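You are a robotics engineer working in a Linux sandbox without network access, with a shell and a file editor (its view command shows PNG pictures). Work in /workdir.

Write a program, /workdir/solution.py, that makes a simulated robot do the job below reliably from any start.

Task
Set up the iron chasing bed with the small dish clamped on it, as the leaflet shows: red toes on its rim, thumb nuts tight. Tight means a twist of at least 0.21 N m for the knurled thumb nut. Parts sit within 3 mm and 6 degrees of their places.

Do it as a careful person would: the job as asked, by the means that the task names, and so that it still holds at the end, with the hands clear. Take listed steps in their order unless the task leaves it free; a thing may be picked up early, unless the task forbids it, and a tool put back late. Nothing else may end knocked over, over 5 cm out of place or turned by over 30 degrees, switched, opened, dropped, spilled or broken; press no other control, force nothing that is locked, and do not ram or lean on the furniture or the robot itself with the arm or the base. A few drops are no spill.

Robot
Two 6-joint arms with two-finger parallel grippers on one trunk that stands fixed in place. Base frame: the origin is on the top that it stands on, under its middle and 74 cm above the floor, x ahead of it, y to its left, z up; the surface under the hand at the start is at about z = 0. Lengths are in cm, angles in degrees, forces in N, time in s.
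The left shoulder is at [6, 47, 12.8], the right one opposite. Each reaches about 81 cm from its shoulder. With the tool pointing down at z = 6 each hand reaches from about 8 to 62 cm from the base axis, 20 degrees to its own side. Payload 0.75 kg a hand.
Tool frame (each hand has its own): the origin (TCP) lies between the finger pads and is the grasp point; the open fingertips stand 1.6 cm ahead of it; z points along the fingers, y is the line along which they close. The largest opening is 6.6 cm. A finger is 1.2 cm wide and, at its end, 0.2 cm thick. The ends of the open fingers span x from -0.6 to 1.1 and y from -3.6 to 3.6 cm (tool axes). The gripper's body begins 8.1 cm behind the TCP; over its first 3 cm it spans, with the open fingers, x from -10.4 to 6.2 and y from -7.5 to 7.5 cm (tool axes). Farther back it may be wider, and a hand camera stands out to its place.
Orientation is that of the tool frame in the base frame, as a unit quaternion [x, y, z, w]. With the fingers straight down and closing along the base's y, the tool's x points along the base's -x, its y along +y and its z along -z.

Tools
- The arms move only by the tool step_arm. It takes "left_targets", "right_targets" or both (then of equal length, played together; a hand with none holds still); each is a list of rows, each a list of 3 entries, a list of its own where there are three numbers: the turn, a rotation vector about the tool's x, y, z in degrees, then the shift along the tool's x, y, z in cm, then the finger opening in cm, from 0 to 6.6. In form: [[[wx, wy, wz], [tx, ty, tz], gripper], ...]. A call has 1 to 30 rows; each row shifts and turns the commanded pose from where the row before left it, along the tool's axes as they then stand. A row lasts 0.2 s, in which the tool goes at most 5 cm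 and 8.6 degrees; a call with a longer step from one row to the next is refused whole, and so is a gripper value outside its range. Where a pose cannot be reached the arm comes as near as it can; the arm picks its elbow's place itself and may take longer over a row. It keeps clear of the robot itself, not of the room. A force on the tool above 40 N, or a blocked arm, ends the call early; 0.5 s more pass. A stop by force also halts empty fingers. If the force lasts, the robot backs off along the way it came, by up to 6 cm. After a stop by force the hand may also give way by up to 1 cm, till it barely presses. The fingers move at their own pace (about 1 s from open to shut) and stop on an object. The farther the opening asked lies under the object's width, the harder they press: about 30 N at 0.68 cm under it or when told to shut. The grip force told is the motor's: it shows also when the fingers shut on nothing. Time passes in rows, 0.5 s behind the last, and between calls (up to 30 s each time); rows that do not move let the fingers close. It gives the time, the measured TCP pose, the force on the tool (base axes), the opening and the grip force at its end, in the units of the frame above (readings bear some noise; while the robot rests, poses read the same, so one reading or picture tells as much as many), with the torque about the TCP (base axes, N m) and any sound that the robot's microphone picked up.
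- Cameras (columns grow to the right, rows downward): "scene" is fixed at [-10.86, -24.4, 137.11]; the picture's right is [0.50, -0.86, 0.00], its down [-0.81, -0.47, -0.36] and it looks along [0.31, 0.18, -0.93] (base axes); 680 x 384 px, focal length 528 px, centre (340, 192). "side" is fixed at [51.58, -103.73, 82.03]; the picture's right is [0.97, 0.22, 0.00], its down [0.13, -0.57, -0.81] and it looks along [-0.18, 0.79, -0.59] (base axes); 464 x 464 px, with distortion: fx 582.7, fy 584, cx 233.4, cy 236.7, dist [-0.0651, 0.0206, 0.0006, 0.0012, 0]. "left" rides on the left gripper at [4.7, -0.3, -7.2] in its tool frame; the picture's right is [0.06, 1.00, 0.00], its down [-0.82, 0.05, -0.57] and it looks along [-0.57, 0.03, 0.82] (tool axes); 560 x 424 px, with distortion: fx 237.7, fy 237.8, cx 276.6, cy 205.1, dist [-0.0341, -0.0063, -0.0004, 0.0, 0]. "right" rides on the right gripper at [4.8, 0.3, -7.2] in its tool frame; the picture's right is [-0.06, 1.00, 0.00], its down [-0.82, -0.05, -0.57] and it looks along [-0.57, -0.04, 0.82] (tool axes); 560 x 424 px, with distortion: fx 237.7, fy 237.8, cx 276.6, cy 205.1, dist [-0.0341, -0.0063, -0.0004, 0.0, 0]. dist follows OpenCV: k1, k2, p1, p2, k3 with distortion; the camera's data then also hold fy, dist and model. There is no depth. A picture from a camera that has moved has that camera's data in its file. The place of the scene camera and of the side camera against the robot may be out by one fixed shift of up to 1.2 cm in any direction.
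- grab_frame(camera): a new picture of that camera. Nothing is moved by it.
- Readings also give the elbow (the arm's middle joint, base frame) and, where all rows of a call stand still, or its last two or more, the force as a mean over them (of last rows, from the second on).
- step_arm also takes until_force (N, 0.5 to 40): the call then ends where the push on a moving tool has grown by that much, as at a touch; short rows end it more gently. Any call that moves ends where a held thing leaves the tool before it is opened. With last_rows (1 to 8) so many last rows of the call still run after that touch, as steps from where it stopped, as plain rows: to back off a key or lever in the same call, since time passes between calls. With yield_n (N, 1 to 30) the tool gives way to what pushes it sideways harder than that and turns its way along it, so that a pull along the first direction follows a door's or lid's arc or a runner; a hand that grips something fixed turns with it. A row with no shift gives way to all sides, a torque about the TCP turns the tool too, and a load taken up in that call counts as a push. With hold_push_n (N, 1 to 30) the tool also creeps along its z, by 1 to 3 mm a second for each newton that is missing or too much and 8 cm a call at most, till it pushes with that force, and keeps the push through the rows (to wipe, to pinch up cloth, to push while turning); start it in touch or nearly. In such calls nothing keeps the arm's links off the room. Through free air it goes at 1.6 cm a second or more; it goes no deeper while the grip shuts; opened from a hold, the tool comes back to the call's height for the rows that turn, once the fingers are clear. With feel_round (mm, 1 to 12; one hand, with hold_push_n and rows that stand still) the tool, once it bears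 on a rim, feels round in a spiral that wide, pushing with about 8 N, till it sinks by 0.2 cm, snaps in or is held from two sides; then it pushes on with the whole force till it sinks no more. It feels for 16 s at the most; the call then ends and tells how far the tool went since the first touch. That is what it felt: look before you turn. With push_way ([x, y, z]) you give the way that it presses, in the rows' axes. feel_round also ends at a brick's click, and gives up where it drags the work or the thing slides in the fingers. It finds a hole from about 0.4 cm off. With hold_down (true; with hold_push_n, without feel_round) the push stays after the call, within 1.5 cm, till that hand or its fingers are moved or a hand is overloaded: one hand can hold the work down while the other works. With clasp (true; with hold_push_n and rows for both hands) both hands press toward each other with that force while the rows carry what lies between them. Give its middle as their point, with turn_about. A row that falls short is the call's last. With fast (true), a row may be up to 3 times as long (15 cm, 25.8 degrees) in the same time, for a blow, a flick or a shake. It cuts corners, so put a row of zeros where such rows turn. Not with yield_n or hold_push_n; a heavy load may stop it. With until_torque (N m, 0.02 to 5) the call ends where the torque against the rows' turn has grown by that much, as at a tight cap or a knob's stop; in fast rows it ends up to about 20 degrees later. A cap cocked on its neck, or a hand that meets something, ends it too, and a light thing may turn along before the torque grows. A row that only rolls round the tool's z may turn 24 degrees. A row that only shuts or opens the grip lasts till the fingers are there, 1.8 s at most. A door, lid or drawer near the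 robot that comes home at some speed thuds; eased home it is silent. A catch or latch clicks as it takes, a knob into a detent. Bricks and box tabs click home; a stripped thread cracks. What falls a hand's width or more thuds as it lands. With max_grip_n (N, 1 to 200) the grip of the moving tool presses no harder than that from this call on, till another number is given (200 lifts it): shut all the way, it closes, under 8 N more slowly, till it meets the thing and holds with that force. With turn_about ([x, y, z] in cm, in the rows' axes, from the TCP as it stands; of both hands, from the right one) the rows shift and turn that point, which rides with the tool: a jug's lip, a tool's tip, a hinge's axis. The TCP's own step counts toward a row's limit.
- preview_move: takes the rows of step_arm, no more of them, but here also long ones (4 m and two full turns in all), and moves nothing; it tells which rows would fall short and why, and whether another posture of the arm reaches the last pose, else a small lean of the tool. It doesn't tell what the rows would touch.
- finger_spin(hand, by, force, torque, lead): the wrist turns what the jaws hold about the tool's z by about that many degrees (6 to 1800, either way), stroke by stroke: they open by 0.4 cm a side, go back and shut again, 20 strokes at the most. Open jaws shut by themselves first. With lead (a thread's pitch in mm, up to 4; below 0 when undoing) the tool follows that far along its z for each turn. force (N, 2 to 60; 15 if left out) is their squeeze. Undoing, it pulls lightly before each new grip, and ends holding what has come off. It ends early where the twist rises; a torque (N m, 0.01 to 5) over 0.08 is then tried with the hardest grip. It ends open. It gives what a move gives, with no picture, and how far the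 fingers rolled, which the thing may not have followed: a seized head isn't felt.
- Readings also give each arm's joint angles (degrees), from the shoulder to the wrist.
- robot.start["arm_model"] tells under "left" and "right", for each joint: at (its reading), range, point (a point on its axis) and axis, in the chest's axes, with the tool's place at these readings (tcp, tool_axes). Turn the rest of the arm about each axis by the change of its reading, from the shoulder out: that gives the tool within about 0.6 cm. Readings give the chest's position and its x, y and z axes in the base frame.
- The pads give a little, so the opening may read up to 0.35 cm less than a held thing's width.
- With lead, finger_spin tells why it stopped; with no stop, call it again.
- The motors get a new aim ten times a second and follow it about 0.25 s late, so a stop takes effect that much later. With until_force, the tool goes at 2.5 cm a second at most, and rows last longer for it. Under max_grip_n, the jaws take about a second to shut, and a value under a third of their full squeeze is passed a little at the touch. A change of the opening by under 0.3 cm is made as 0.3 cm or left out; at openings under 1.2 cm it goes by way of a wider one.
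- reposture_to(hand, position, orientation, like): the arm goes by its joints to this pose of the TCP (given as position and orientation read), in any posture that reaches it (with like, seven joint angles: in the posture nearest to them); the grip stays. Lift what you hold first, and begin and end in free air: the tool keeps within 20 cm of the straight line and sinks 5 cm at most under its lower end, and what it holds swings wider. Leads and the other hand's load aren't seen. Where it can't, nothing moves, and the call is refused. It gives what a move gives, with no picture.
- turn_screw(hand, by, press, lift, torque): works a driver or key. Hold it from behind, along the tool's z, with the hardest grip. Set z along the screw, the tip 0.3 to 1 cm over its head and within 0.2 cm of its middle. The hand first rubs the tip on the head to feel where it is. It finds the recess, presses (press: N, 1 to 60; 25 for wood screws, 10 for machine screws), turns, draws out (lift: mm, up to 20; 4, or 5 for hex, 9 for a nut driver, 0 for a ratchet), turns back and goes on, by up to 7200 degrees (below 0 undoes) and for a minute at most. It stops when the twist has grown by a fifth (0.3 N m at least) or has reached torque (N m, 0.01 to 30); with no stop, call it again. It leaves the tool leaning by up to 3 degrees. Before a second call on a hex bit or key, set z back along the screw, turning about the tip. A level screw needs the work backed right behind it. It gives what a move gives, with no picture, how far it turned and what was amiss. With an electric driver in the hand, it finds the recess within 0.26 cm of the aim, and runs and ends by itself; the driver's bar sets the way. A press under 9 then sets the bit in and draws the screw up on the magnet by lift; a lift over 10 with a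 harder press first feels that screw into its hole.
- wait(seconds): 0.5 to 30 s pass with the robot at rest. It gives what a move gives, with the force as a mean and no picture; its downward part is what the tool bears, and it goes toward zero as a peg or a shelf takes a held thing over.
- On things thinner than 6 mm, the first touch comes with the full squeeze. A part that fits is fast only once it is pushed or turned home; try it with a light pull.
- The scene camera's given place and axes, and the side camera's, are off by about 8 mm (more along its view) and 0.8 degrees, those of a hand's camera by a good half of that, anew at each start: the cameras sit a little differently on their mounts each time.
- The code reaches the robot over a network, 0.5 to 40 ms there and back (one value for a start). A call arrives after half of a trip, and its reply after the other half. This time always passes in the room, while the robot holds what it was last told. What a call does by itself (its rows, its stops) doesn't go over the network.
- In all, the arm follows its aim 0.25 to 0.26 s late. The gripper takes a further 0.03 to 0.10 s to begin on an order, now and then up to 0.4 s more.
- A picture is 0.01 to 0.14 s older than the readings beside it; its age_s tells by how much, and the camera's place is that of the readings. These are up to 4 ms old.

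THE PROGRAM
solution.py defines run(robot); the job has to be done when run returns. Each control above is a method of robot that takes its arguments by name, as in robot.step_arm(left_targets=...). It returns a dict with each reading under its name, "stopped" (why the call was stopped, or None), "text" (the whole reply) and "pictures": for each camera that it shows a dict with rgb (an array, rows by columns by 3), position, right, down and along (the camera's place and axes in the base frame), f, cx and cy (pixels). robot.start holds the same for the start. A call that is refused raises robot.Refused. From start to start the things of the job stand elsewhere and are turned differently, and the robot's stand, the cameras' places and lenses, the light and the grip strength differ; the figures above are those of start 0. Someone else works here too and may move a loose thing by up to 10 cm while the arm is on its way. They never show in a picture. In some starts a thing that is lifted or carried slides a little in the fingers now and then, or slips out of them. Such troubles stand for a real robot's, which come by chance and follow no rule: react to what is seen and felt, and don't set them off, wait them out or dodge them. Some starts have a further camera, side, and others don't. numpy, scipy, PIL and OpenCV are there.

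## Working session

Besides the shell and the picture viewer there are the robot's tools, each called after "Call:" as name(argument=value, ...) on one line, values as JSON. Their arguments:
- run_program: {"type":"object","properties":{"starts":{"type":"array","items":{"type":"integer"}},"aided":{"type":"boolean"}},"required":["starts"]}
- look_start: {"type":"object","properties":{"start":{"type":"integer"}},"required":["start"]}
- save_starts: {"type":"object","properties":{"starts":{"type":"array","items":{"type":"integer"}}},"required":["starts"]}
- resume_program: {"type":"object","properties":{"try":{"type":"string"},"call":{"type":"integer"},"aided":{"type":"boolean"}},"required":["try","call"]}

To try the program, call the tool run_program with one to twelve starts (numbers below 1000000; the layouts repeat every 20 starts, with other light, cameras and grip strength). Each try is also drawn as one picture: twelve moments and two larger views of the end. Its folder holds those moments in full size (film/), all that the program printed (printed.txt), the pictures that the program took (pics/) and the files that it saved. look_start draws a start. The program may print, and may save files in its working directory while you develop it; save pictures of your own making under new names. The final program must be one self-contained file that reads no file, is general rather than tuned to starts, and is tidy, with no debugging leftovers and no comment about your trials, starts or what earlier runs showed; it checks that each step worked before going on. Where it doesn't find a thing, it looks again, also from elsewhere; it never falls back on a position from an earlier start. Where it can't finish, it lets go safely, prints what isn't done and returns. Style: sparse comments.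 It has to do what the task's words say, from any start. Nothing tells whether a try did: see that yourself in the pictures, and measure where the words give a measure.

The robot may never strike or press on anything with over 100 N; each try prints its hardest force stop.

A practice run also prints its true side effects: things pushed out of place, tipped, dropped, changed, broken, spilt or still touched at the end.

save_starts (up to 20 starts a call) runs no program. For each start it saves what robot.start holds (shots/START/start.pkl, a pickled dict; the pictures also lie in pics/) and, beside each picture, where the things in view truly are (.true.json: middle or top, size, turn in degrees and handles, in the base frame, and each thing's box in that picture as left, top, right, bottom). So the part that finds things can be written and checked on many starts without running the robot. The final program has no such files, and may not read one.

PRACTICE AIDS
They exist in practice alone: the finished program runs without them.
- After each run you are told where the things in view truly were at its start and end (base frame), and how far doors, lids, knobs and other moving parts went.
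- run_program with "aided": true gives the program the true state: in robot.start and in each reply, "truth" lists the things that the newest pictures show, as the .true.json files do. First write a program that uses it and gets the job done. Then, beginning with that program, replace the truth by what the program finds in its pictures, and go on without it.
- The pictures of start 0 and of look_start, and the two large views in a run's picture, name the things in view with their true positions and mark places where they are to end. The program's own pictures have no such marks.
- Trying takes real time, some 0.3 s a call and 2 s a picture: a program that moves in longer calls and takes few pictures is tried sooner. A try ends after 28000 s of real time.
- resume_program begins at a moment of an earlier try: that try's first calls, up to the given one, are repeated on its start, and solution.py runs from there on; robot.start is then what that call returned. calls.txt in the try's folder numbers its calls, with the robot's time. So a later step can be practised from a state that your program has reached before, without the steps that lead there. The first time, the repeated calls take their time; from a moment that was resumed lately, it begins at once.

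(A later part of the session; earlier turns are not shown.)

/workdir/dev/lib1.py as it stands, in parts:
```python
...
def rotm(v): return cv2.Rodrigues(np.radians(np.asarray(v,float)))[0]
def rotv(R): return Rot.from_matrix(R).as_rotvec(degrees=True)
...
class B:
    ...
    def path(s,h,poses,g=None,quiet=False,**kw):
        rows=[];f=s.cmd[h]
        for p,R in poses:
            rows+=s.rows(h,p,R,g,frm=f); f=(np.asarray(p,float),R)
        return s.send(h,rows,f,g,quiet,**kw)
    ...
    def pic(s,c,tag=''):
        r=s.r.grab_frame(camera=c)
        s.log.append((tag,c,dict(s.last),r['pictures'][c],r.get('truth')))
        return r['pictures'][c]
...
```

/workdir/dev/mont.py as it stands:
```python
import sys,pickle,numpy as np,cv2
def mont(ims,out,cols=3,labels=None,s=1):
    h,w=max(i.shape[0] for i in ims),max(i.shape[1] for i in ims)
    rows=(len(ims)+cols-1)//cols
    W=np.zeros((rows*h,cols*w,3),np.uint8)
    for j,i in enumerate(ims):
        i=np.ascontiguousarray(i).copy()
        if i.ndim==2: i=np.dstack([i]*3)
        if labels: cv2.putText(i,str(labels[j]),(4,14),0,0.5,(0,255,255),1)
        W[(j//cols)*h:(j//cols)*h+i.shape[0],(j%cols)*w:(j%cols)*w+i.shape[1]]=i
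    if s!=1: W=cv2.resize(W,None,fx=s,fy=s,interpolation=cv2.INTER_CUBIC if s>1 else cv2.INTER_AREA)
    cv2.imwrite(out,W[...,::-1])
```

```bash
cd /workdir; grep -n -B3 -A1 "leant on" runs/005_start2/printed.txt | cut -c1-420 | head; python3 - <<'E'
import sys; sys.path.insert(0,'dev')
from mont import *
for run in('005_start2','005_start4'):
  L=pickle.load(open(f'runs/{run}/log.pkl','rb'))
  print([(i,l[0][-6:],l[2][l[1]+'_joint angles'][1],l[2][l[1]+'_joint angles'][3]) for i,l in enumerate(L) if l[0] not in('bed','scene')])
E
```

```text
34-left go [28. 20. 24.] err [ 0.05 -0.14 -0.41] rot [ 0.63  0.16 -0.41] dq [ 0.27  0.61  0.06 -0.3  -0.2  -0.22] F [1.7, -2.3, -1.9] op 6.6 
35-left go [27.3 32.2 13. ] err [ 0.03 -0.19  0.22] rot [ 0.14  0.08 -0.37] dq [ 0.4   0.2  -0.63 -0.1   0.5   0.14] F [5.0, -4.4, 0.4] op 6.6 
36-left go [27.3 32.2  7. ] err [ 0.09 -0.2   0.6 ] rot [-0.42 -0.59 -0.01] dq [ 0.3  -0.81 -0.52 -0.    0.6   0.24] F [-0.4, 0.0, 2.4] op 6.6 
37:left go [25.66 33.34  6.46] err [ 0.25 -0.28  0.04] rot [4.53 7.24 0.48] dq [ 0.1   5.35 -6.57  0.22  9.78  0.52] F [-3.3, 1.6, -1.5] op 6.6 ['the left upper arm leant on something, up to 43 N', 'hardest press of base, trunk or arm so far: 43 N', 'stops so far: 1', 'stopped in row 4 (left hand): the arm was blocked (upper arm on something outside); the commanded pose is now the measured one']
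38:left go [26.45 31.6   6.86] err [0.14 0.03 0.13] rot [ 0.1  -0.26 -0.58] dq [-0.03 -0.19 -0.05 -0.39 -0.   -0.5 ] F [-3.0, 3.1, -0.6] op 6.6 ['the left upper arm leant on something, up to 7 N', 'hardest press of base, trunk or arm so far: 43 N', 'stops so far: 1']
39-left go [27.3 32.2 13. ] err [-0.04 -0.18  0.06] rot [ 0.08 -0.14 -0.23] dq [ 0.4   0.   -0.13 -0.1  -0.    0.24] F [-4.0, 2.3, -2.6] op 6.6 ['hardest press of base, trunk or arm so far: 43 N', 'stops so far: 1']
--
50-left go [14.6 25.9 12.8] err [ 0.24 -0.22  0.23] rot [-0.13 -0.6  -0.25] dq [ 0.07  0.2  -0.6  -0.5   0.07 -0.06] F [1.0, -4.0, 0.6] op 6.6 ['hardest press of base, trunk or arm so far: 43 N', 'stops so far: 1']
51-left go [14.6 25.9  6.8] err [ 0.41 -0.05  0.6 ] rot [-0.51 -0.76 -0.25] dq [-0.53 -0.86 -0.56 -0.6   0.69 -0.46] F [-0.9, 0.4, 2.2] op 6.6 ['hardest press of base, trunk or arm so far: 43 N', 'stops so far: 1']
52-left go [14.6 25.9 12.8] err [ 0.34  0.05 -0.26] rot [ 0.48 -0.32 -0.25] dq [-0.53  0.6   0.1  -0.5  -0.33 -0.56] F [0.7, -0.6, -3.7] op 6.6 ['hardest press of base, trunk or arm so far: 43 N', 'stops so far: 1']
[(31, 'd dish', -10.5, 132.3), (32, 'd dish', -25.2, 150.6), (33, 'd dish', -11.5, 136.3), (34, 'pillar', 8.1, 110.8), (35, 'pillar', -7.3, 138.7), (36, 'pillar', 6.1, 116.3), (37, 'pillar', 31.0, 76.9), (38, 'pillar', 15.1, 111.9), (39, 'pillar', 28.1, 84.4), (40, 'pillar', -16.3, 138.3), (53, ' stake', 11.3, 106.8), (54, ' stake', -3.3, 135.3), (55, ' stake', 9.4, 112.7), (56, 'g ring', 22.1, 90.1), (57, 'g ring', 6.5, 122.2), (58, 'g ring', 19.2, 96.9), (59, 'finger', 5.3, 115.3), (60, 'finger', -9.9, 142.3), (61, 'finger', 3.6, 120.3), (62, 'finger', 22.8, 90.7), (63, 'finger', 8.0, 122.5), (64, 'finger', 20.3, 97.5), (65, 'finger', 1.5, 120.3), (66, 'finger',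 -14.7, 146.7), (67, 'finger', -0.3, 125.6), (68, 'mb nut', -5.8, 128.2), (69, 'mb nut', -23.8, 153.5), (70, 'mb nut', -7.8, 133.3), (71, 'mb nut', -30.7, 150.7), (72, 'mb nut', 2.5, 120.4), (73, 'mb nut', -12.5, 146.8), (74, 'mb nut', 0.8, 125.6)]
[(31, 'd dish', 8.6, 109.2), (32, 'd dish', -6.5, 137.1), (33, 'd dish', 6.7, 114.7), (34, 'pillar', 22.4, 89.3), (35, 'pillar', 7.3, 120.9), (36, 'pillar', 20.1, 95.8), (37, 'pillar', -34.8, 149.9), (38, 'pillar', -7.7, 127.9), (39, 'pillar', -26.8, 152.7), (40, 'pillar', -9.1, 132.5), (53, ' stake', 27.5, 80.1), (54, ' stake', 11.6, 114.5), (55, ' stake', 24.8, 87.5), (56, 'g ring', 36.2, 65.5), (57, 'g ring', 18.5, 104.3), (58, 'g ring', 32.9, 73.8), (59, 'finger', 8.3, 110.8), (60, 'finger', -6.6, 138.7), (61, 'finger', 6.6, 116.2), (62, 'finger', 26.4, 83.0), (63, 'finger', 10.9, 116.7), (64, 'finger', 23.8, 90.2), (65, 'finger', 10.2, 108.2), (66, 'finger', -4.5, 136.5), (67, 'finger', 8.5, 113.6), (68, 'mb nut', -9.0, 131.2), (69, 'mb nut', -28.1, 155.9), (70, 'mb nut', -10.4, 136.1), (71, 'mb nut', 13.8, 101.6), (72, 'mb nut', -0.9, 131.2), (73, 'mb nut', 11.7, 107.5), (74, 'mb nut', -4.4, 128.5), (75, 'mb nut', -20.9, 153.6), (76, 'mb nut', -6.0, 133.2)]
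```

View /workdir/runs/005_start2/film.png

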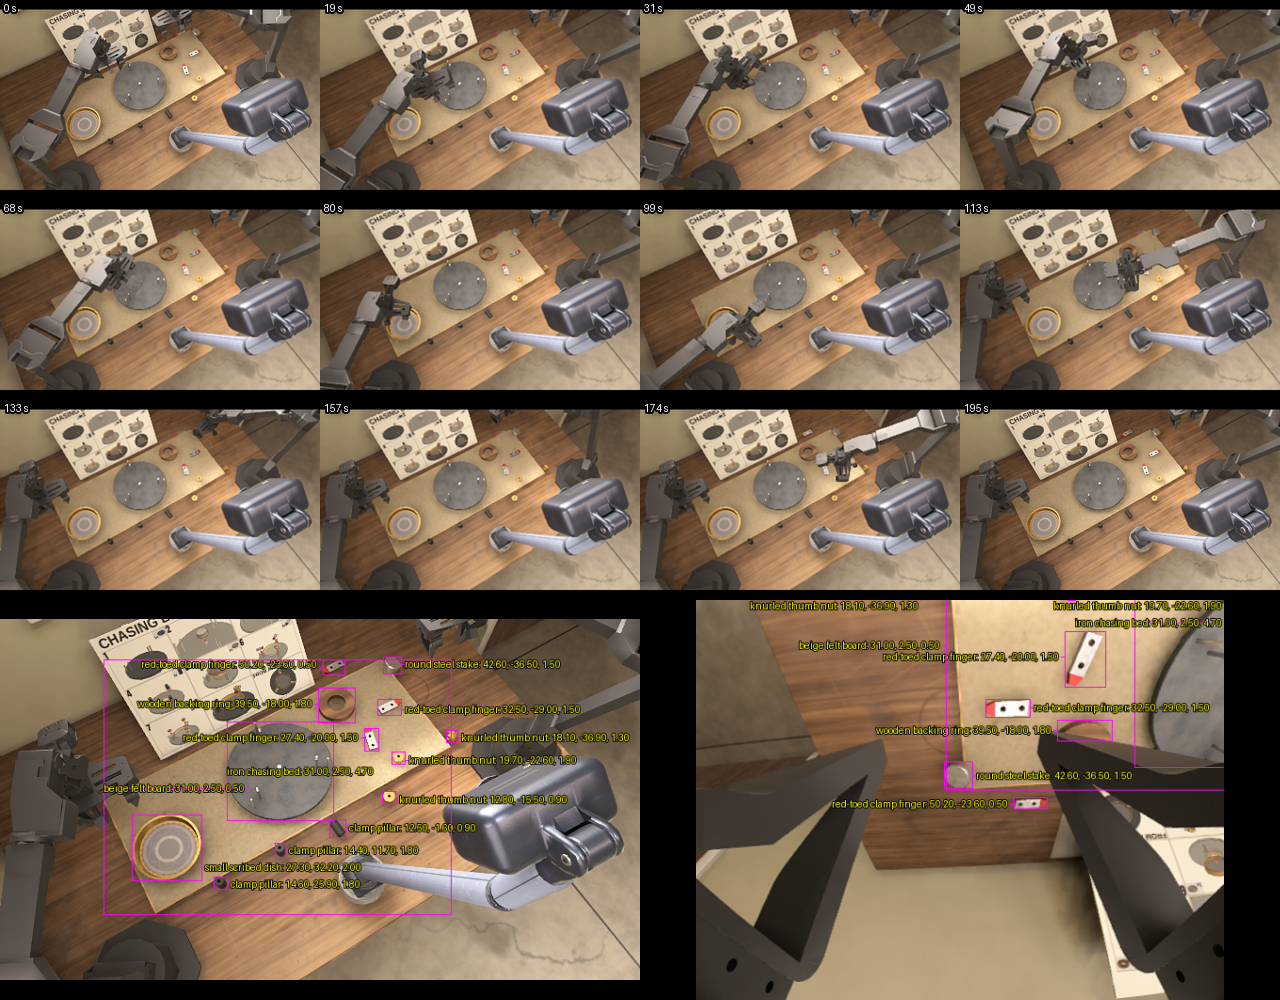

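```bash
cd /workdir; python3 - <<'E'
import sys; sys.path.insert(0,'dev')
from mont import *
A=pickle.load(open('runs/005_start2/log.pkl','rb'));B=pickle.load(open('runs/005_start4/log.pkl','rb'))
def crop(l):
    return l[3]['rgb'][40:200,190:370]
sel=[A[i] for i in(53,54,55,59,60,61,68,69,70,71,37,38,39)]+[B[i] for i in(74,75,76,71,72,73,53,54,59,60,61)]
mont([crop(l) for l in sel],'/tmp/m.png',cols=5,s=2,labels=range(len(sel)))
E
```

```text
(no output)
```

View /tmp/m.png

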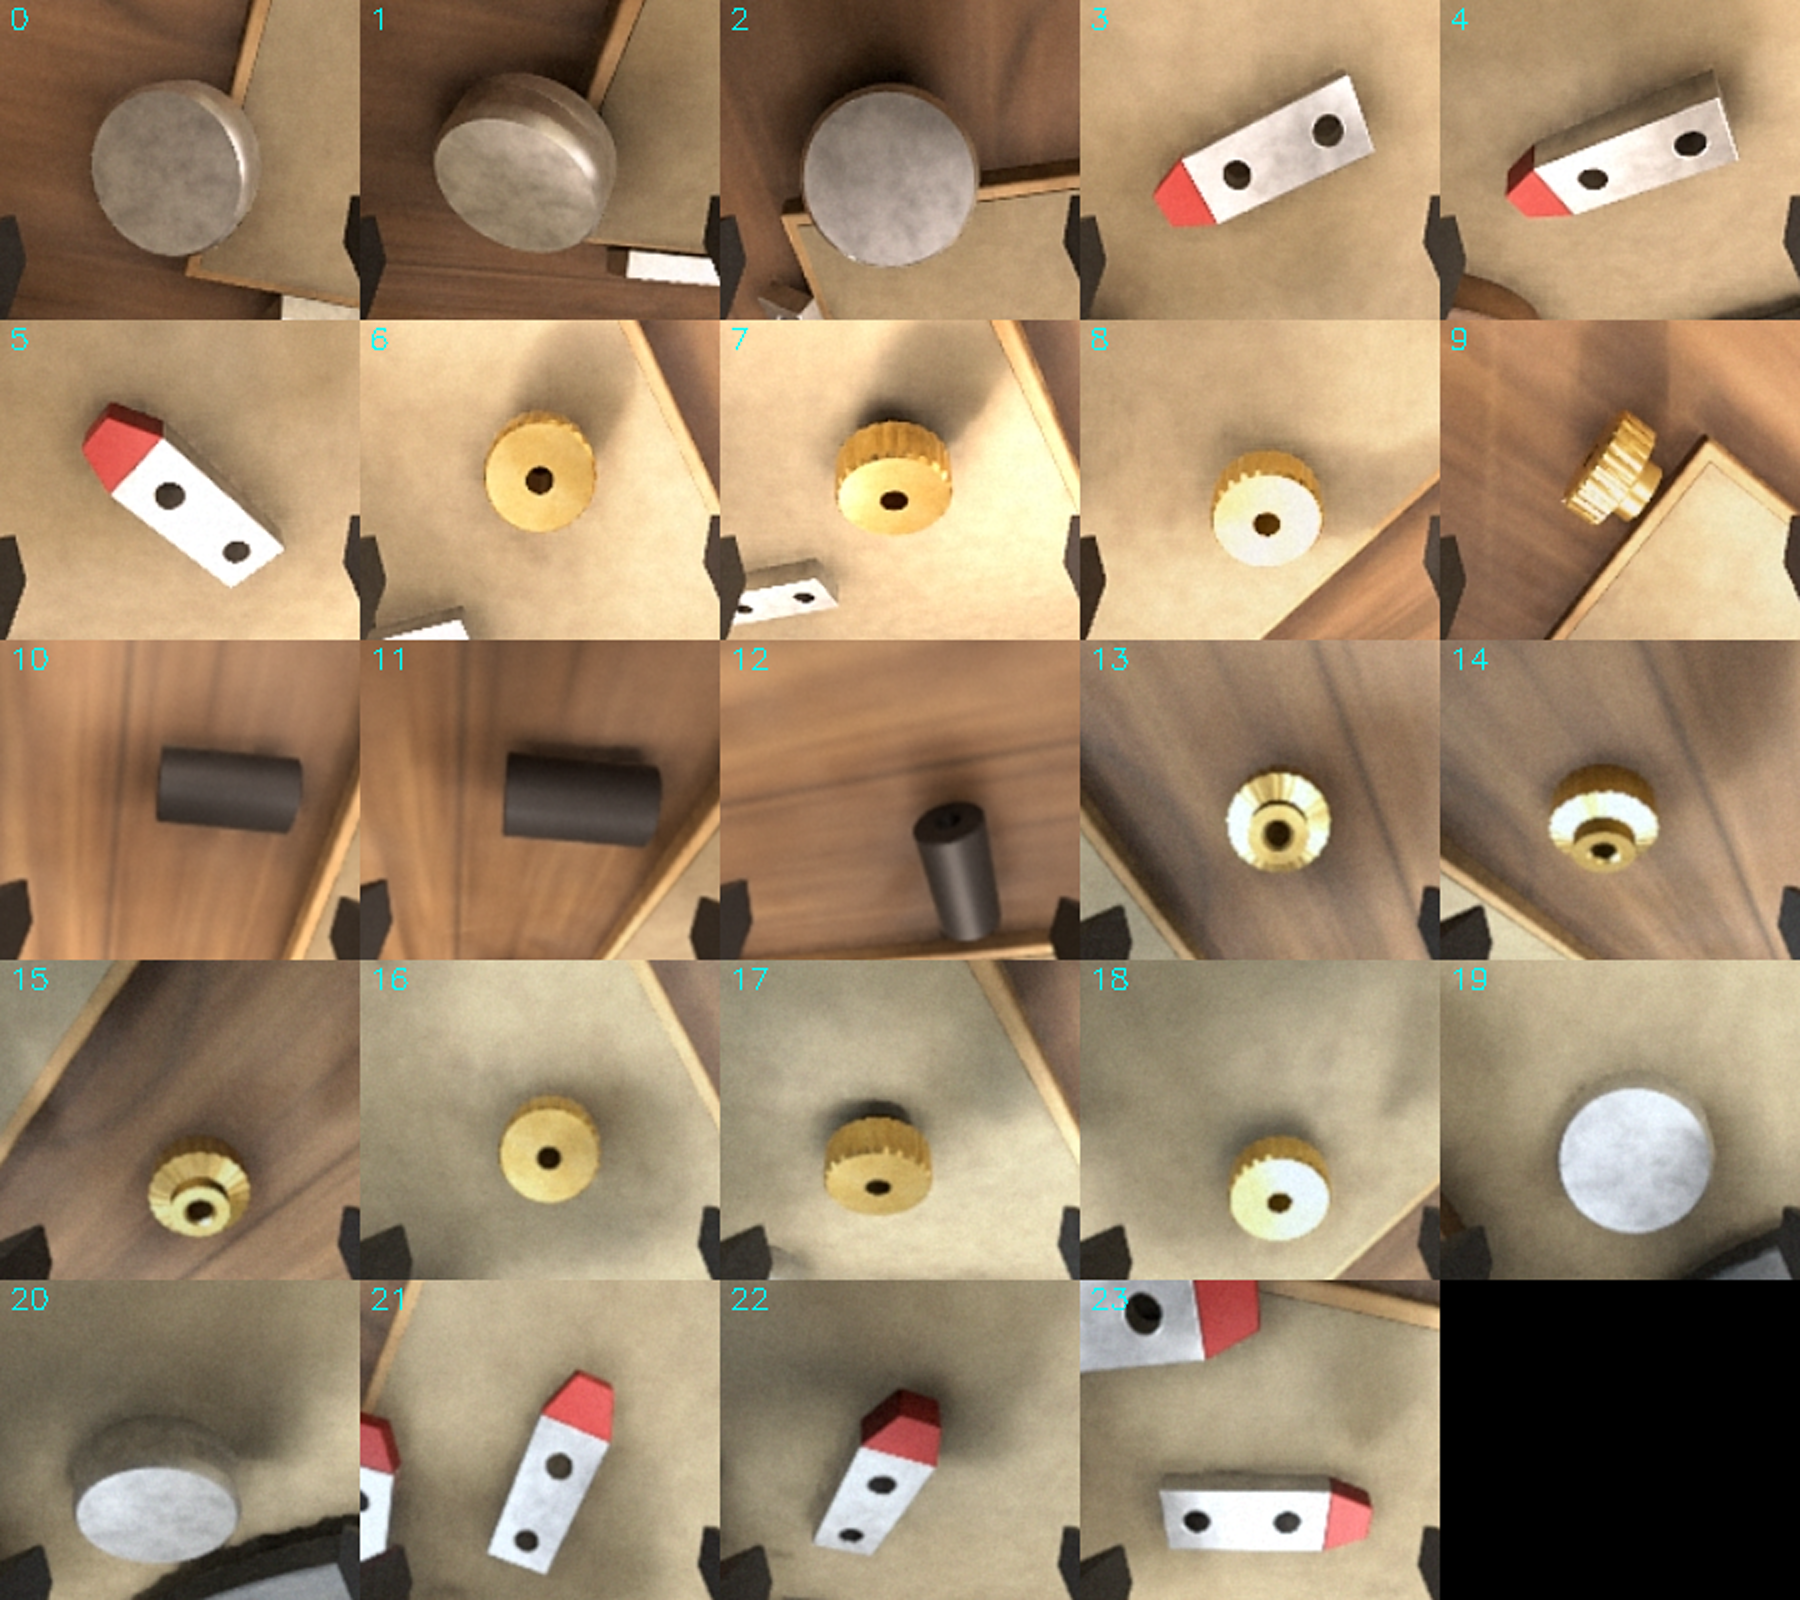

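```bash
cd /workdir; python3 - <<'E'
import sys; sys.path.insert(0,'dev')
from mont import *
A=pickle.load(open('runs/005_start2/log.pkl','rb'));B=pickle.load(open('runs/005_start4/log.pkl','rb'))
idx=[1,2,3,6,7,8]
mont([A[i][3]['rgb'][:330] for i in idx]+[B[i][3]['rgb'][:330] for i in (9,10,14,41,42,43)],'/tmp/m.png',cols=3,labels=idx+[9,10,14,41,42,43])
P='runs/002_start0/pics/014_left.png'
im=cv2.imread(P)[...,::-1]
mont([im[0:130,0:150]],'/tmp/m2.png',cols=1,s=7)
E
```

```text
(no output)
```

View /tmp/m.png

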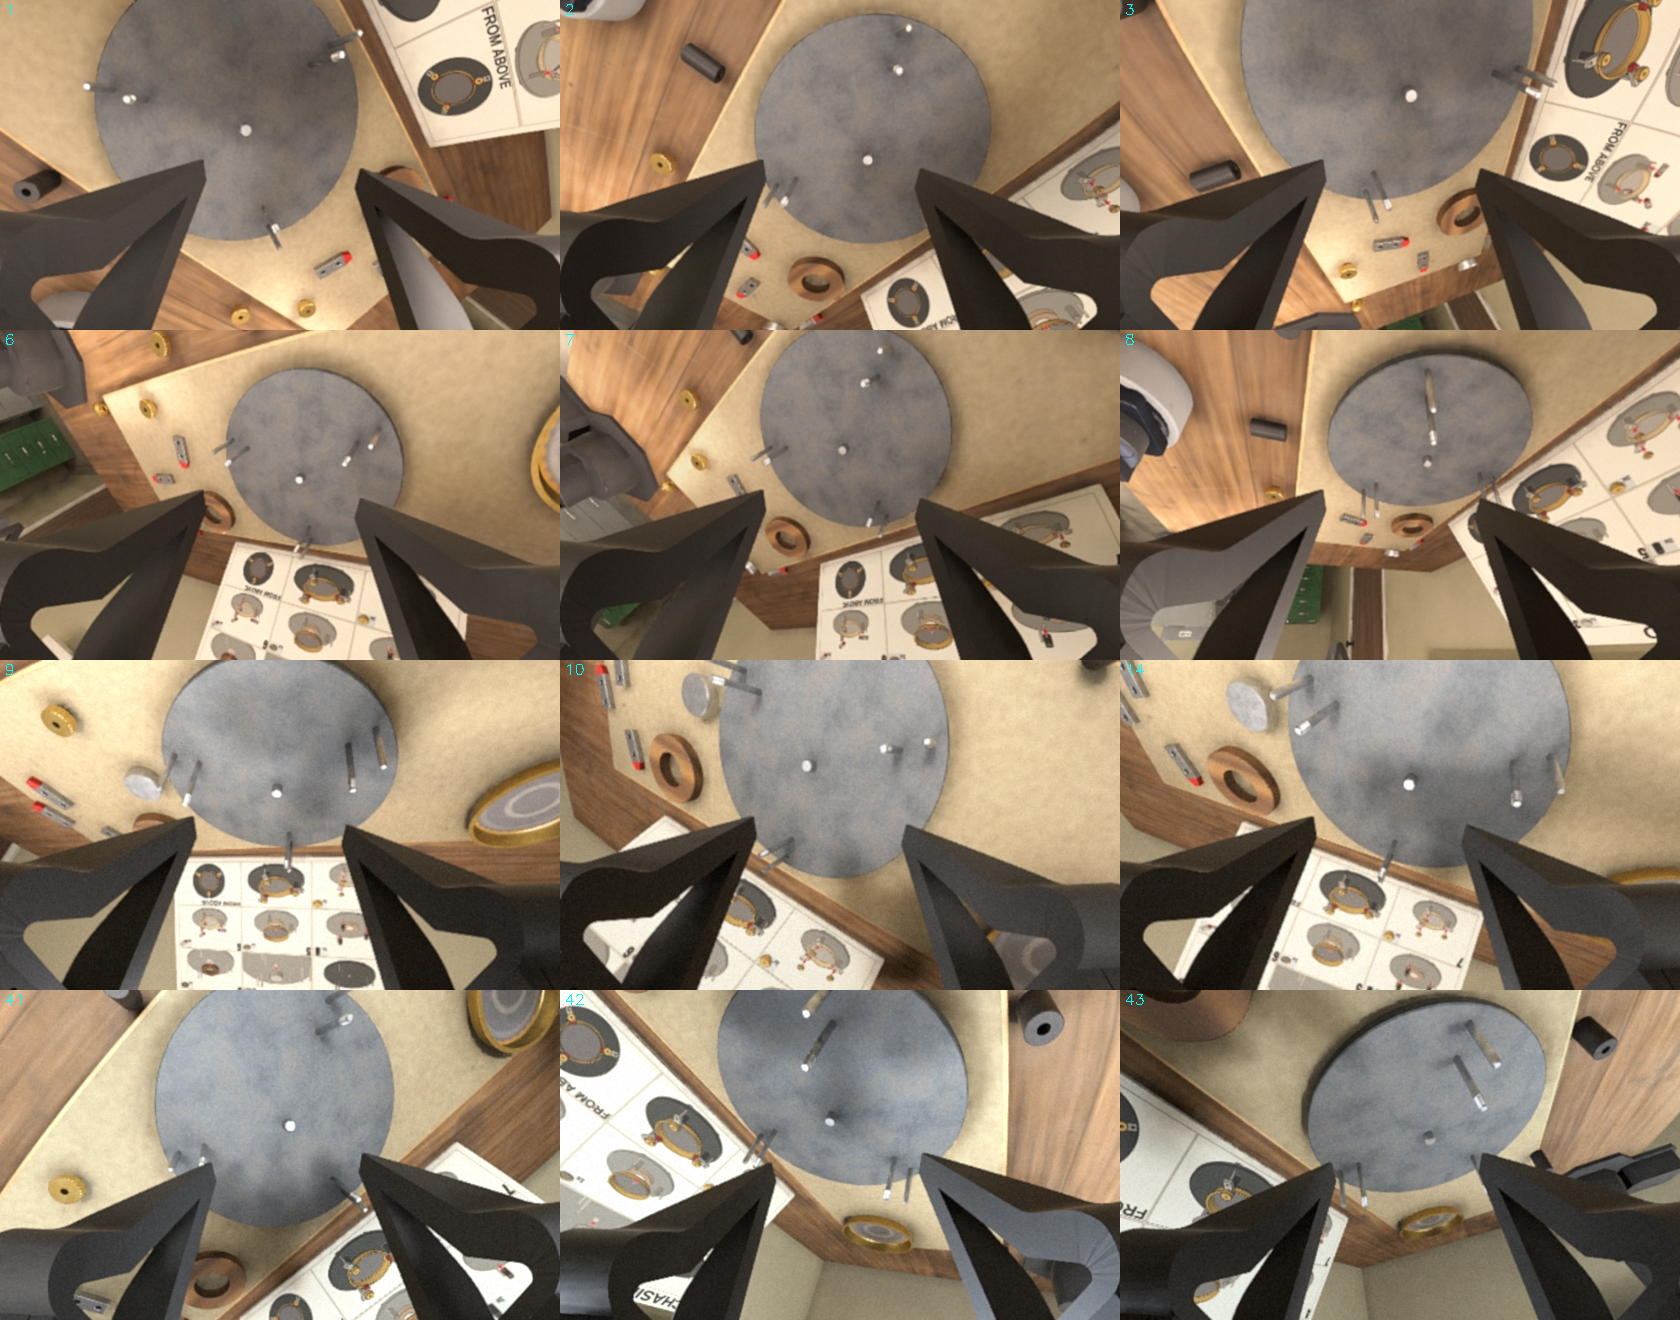

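View /tmp/m2.png

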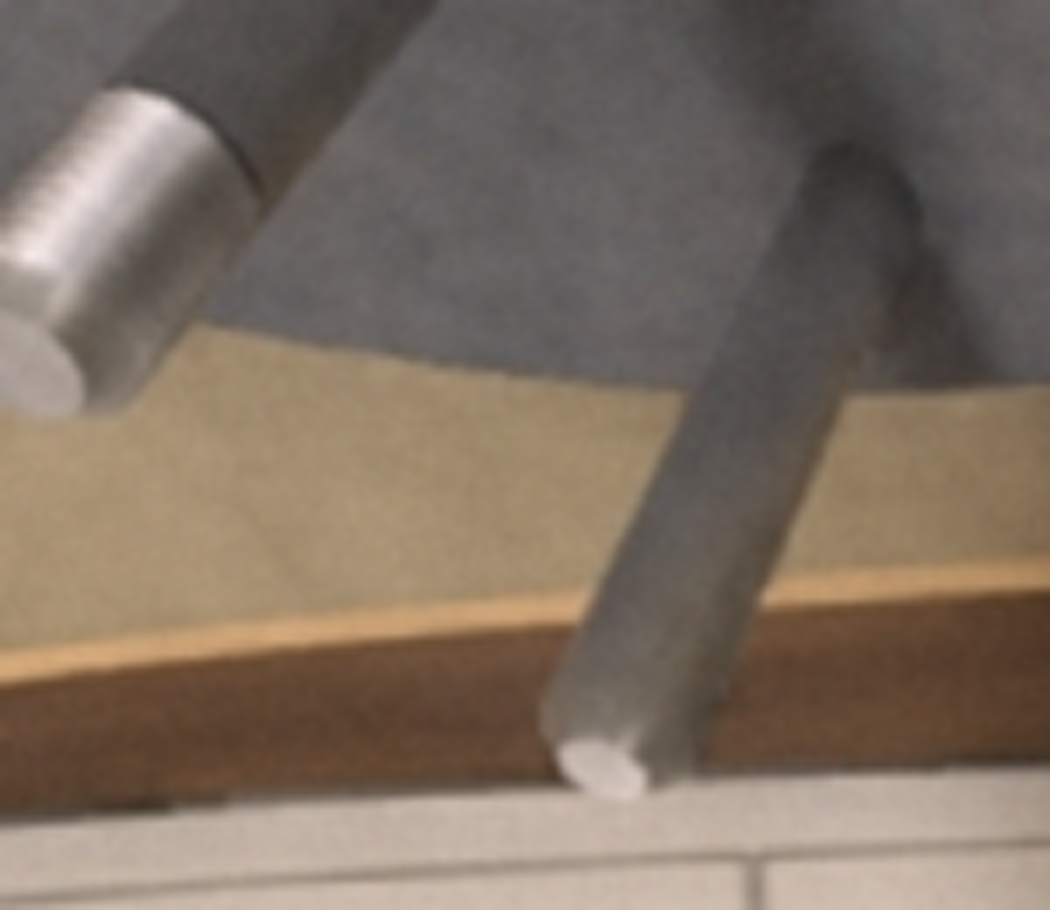

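```bash
cd /workdir; cat > dev/vis0.py <<'E'
import numpy as np, cv2, pickle, sys
sys.path.insert(0,'/workdir/dev')
from lib1 import *
from mont import mont
def ortho(R):
    U,_,V=np.linalg.svd(R); return U@V
class Cam:
    def __init__(s,pic):
        s.f=np.array([pic['f'],pic.get('fy',pic['f'])]); s.c=np.array([pic['cx'],pic['cy']]); s.d=np.array(pic.get('dist',np.zeros(5)))
        s.R=ortho(np.array([pic['right'],pic['down'],pic['along']]).T); s.t=np.array(pic['position'],float)
        s.rgb=pic['rgb']; s.img=cv2.GaussianBlur(s.rgb.astype(np.float32),(0,0),0.6)
    def px(s,X):
        z=np.maximum(X[...,2:],0.05); a=X[...,:2]/z; x,y=a[...,0],a[...,1]; r2=np.minimum(x*x+y*y,3.); k1,k2,p1,p2,k3=s.d
        k=1+r2*(k1+r2*(k2+r2*k3))
        return np.stack([x*k+2*p1*x*y+p2*(r2+2*x*x),y*k+p1*(r2+2*y*y)+2*p2*x*y],-1)*s.f+s.c
    def proj(s,P,R=None,t=None):
        return s.px((np.asarray(P,float)-(s.t if t is None else t))@(s.R if R is None else R))
    def ray(s,uv):
        K=np.array([[s.f[0],0,s.c[0]],[0,s.f[1],s.c[1]],[0,0,1]])
        a=cv2.undistortPointsIter(np.asarray(uv,float).reshape(-1,1,2),K,s.d,None,None,(3,30,1e-9)).reshape(-1,2)
        return np.c_[a,np.ones(len(a))]
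    def hit(s,uv,z):
        d=s.ray(uv)@s.R.T; return s.t+d*((z-s.t[2])/d[:,2])[:,None]
def sample(img,uv):
    return cv2.remap(img,uv[...,0].astype(np.float32),uv[...,1].astype(np.float32),cv2.INTER_LINEAR,borderMode=cv2.BORDER_REPLICATE)
def draw(cam,uv,col=(255,0,0),im=None,s=2):
    if im is None: im=cv2.resize(cam.rgb,None,fx=s,fy=s,interpolation=cv2.INTER_CUBIC)
    for u,v in np.reshape(uv,(-1,2)):
        if abs(u)<5000 and abs(v)<5000: cv2.circle(im,(int(round((u+.5)*s-.5)),int(round((v+.5)*s-.5))),1 if s>2 else 0,col,-1)
    return im
E
cat > /tmp/t1.py <<'E'
import sys; sys.path.insert(0,'/workdir/dev')
from vis0 import *
from scipy.optimize import least_squares
L=pickle.load(open('/workdir/runs/003_start4/log.pkl','rb'))
ims=[]
for i in (22,25):
    im=(255*(L[i][3]['rgb']/255.)**0.6).astype(np.uint8)
    im=cv2.resize(im[140:],None,fx=3,fy=3,interpolation=cv2.INTER_CUBIC)
    for x in range(0,560,20):
        cv2.line(im,(x*3+1,0),(x*3+1,8),(255,0,0)); cv2.putText(im,str(x),(x*3-10,22),0,0.4,(255,0,0))
    for y in range(140,424,20):
        cv2.putText(im,str(y),(840,(y-140)*3+5),0,0.4,(255,0,0))
    for x in range(0,560,20):
        for y in range(140,424,20): cv2.circle(im,(x*3+1,(y-140)*3+1),1,(255,0,0),-1)
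    ims.append(im)
mont(ims,'/tmp/m.png',cols=1)
E
python3 /tmp/t1.py
```

```text
(no output)
```

View /tmp/m.png

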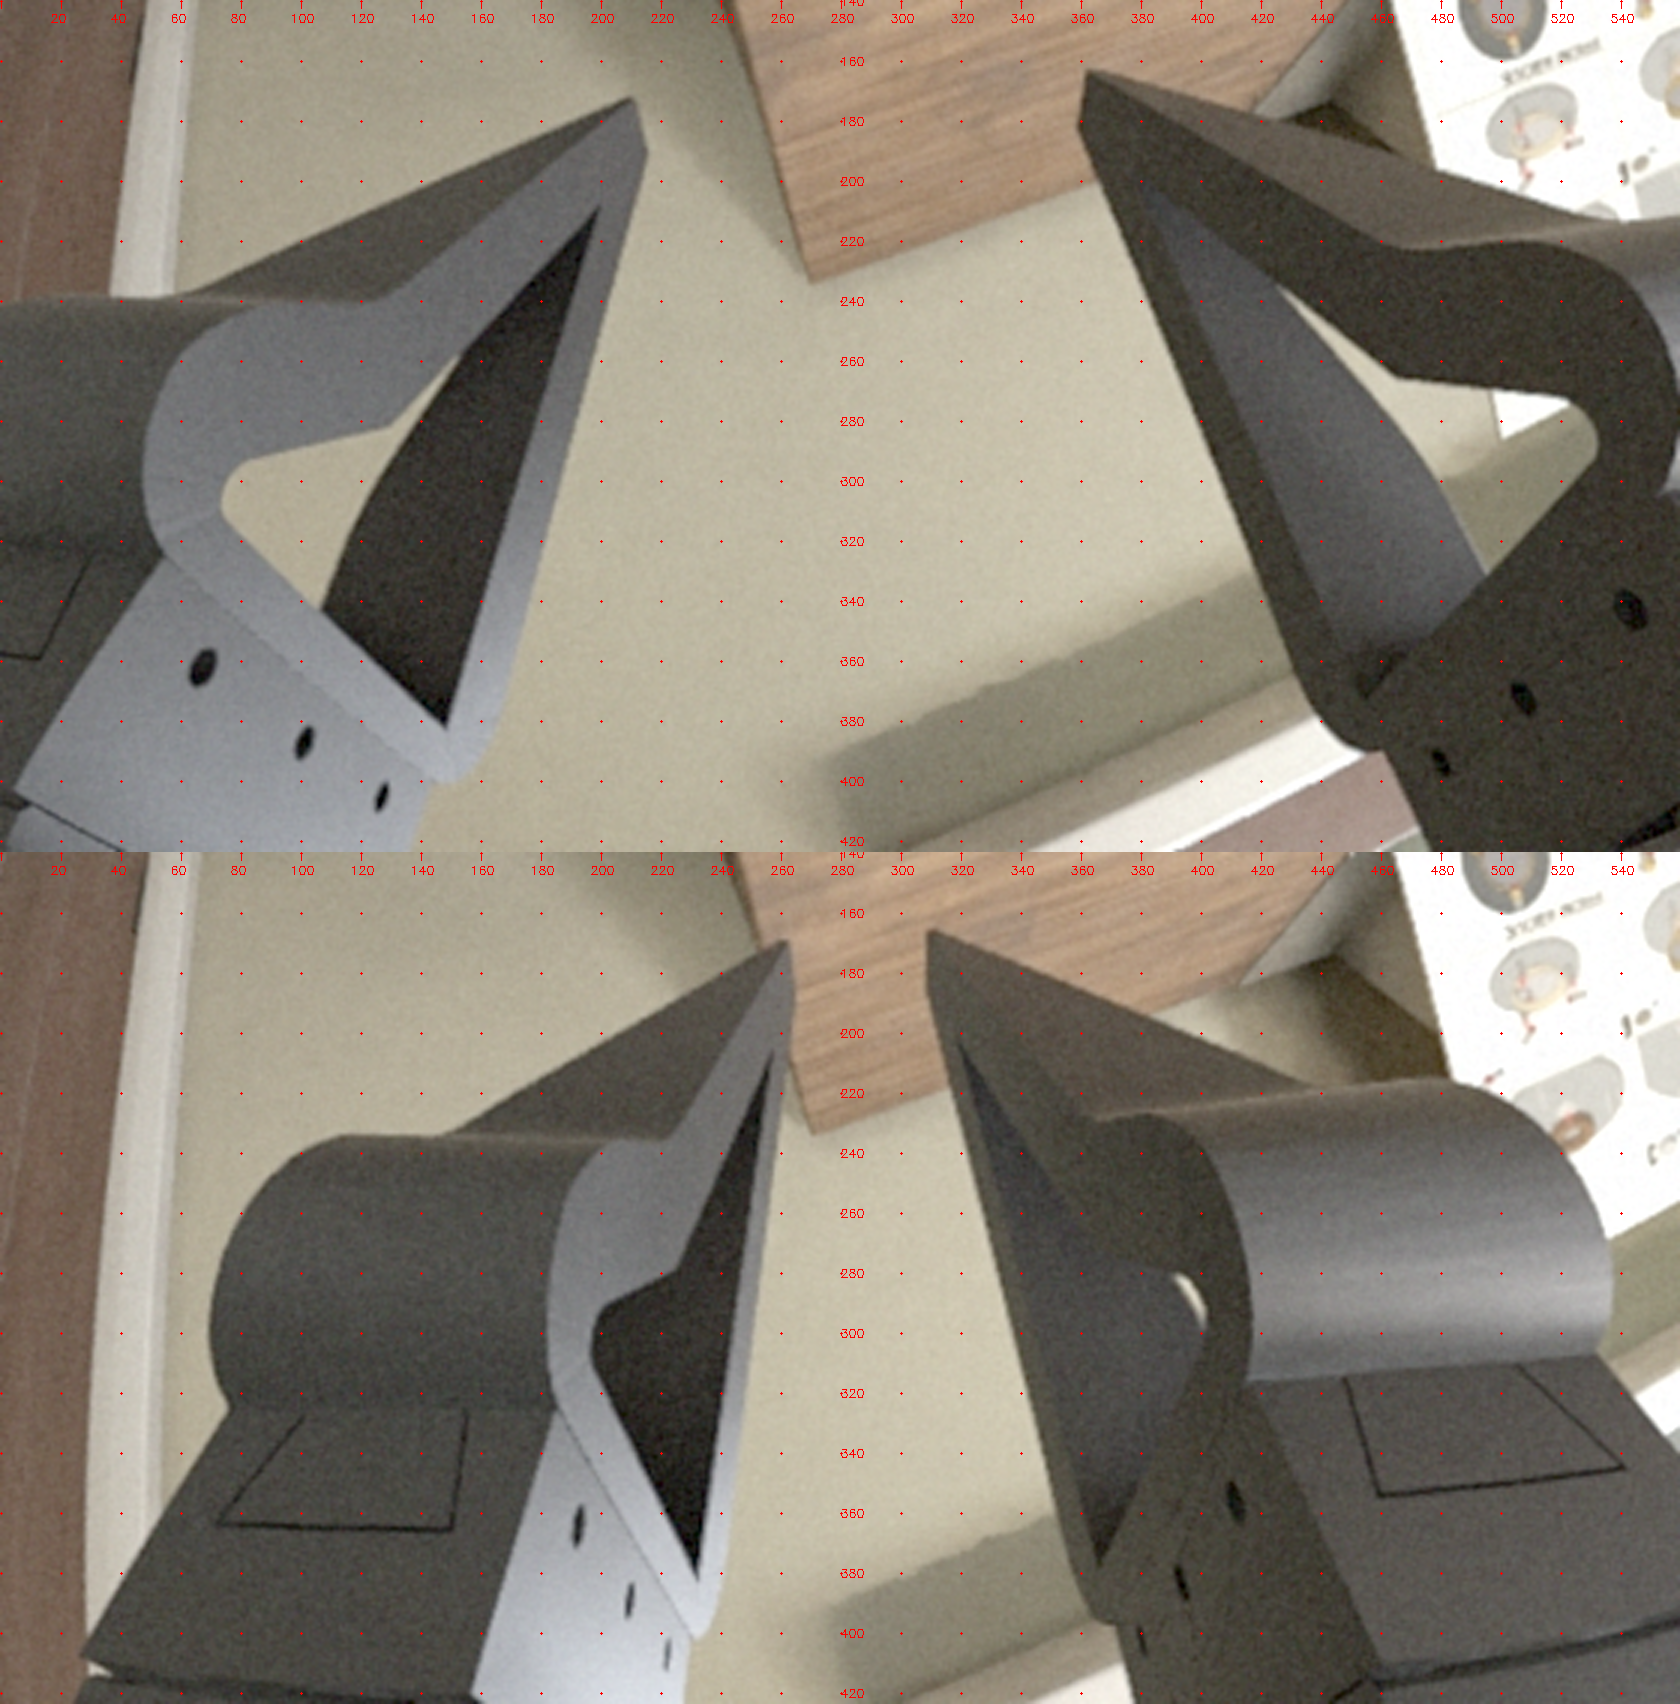

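```bash
cd /workdir; cat > /tmp/t2.py <<'E'
import sys; sys.path.insert(0,'/workdir/dev')
from vis0 import *
from scipy.optimize import least_squares
np.set_printoptions(precision=3)
L=pickle.load(open('/workdir/runs/003_start4/log.pkl','rb'))
def mount(r,pic,h):
    c=Cam(pic); Rr=Rot.from_quat(r[h+'_orientation']).as_matrix()
    return Rr.T@c.R,Rr.T@(c.t-r[h+'_position'])
M={}
for h in('left','right'):
    S=[pickle.load(open(f'/workdir/shots/{s}/start.pkl','rb')) for s in range(20)]
    m=[mount(s,s['pictures'][h],h) for s in S]
    M[h]=(ortho(sum(a for a,b in m)),np.mean([b for a,b in m],0))
    print(h,M[h][1],np.std([b for a,b in m],0),rotv(M[h][0]),np.std([rotv(a@M[h][0].T) for a,b in m],0))
    print({(s['pictures'][h]['f'],s['pictures'][h]['cx'],s['pictures'][h]['rgb'].shape) for s in S})
cam=Cam(L[22][3]); Rm,tm=M['right']
obs={'A':[(210.5,172),(362,163),(262,168.5),(309,165.3)],'B':[(215,190),(358.7,182),(264,187),(308.5,185)],'C':[(58,238),(524,213),(147,234),(439,218)],'D':[(166,372),(432,366),(241,375),(355,372)],'K':[(128,240),(466,223),(222,236),(363,229)],'h1':[(67,362),(543,343),(192.5,364),(411.5,356.5)],'h3':[(127,405),(480,393.5),(222,407),(380,402)]}
gs=[(6.6,-1),(6.6,1),(2,-1),(2,1)]
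def res(x):
    R=rotm(x[3:6])@Rm;t=tm+x[:3];out=[]
    for k,(n,o) in enumerate(obs.items()):
        P=x[6+3*k:9+3*k]
        for (g,s),uv in zip(gs,o): out+=list(cam.proj([P[0],s*(P[1]+g/2),P[2]],R,t)-uv)
    return np.r_[out,x[:3]*[3,.1,3],x[3:6]*[.1,3,.1]]
r=least_squares(res,np.r_[np.zeros(6),np.tile([0,0,0],len(obs))]); print(r.x[:6],r.x[6:].reshape(-1,3),np.round(r.fun,1))
E
python3 /tmp/t2.py
```

```text
left [ 4.745 -0.292 -7.173] [0.043 0.049 0.013] [-28.033 -26.422  83.618] [0.067 0.053 0.06 ]
{(237.7, 276.6, (424, 560, 3))}
right [ 4.751  0.284 -7.141] [0.05  0.046 0.016] [-26.808 -28.532  90.252] [0.081 0.05  0.072]
{(237.7, 276.6, (424, 560, 3))}
[ 0.    -0.45  -0.    -0.383  0.    -0.113] [[ 0.133  0.027  2.302]
 [-0.831  0.024  2.321]
 [ 0.995  2.609 -2.714]
 [-3.275  0.686 -4.357]
 [ 1.159  0.589 -3.118]
 [ 0.485  0.789 -5.504]
 [-1.906  0.776 -5.499]] [-0.5 -0.5 -0.4  0.  -0.2 -0.  -0.2  0.6 -0.3 -0.1 -0.3  0.2 -0.1  0.2 -0.2 -0.2  4.8 -1.2  4.   0.6 -0.1 -0.7  0.6  0.8 -0.1  3.  -0.1 -0.6 -0.1 -0.7 -0.2 -1.7 -2.6
  0.1 -2.2  0.4  0.3 -0.2 -0.  -0.1 -1.1  0.5 -1.1 -0.4  0.5  0.4  0.4 -0.4 -0.9  0.7 -0.8 -0.7  0.4  0.2  0.3 -0.1  0.  -0.  -0.  -0.   0.  -0. ]
```

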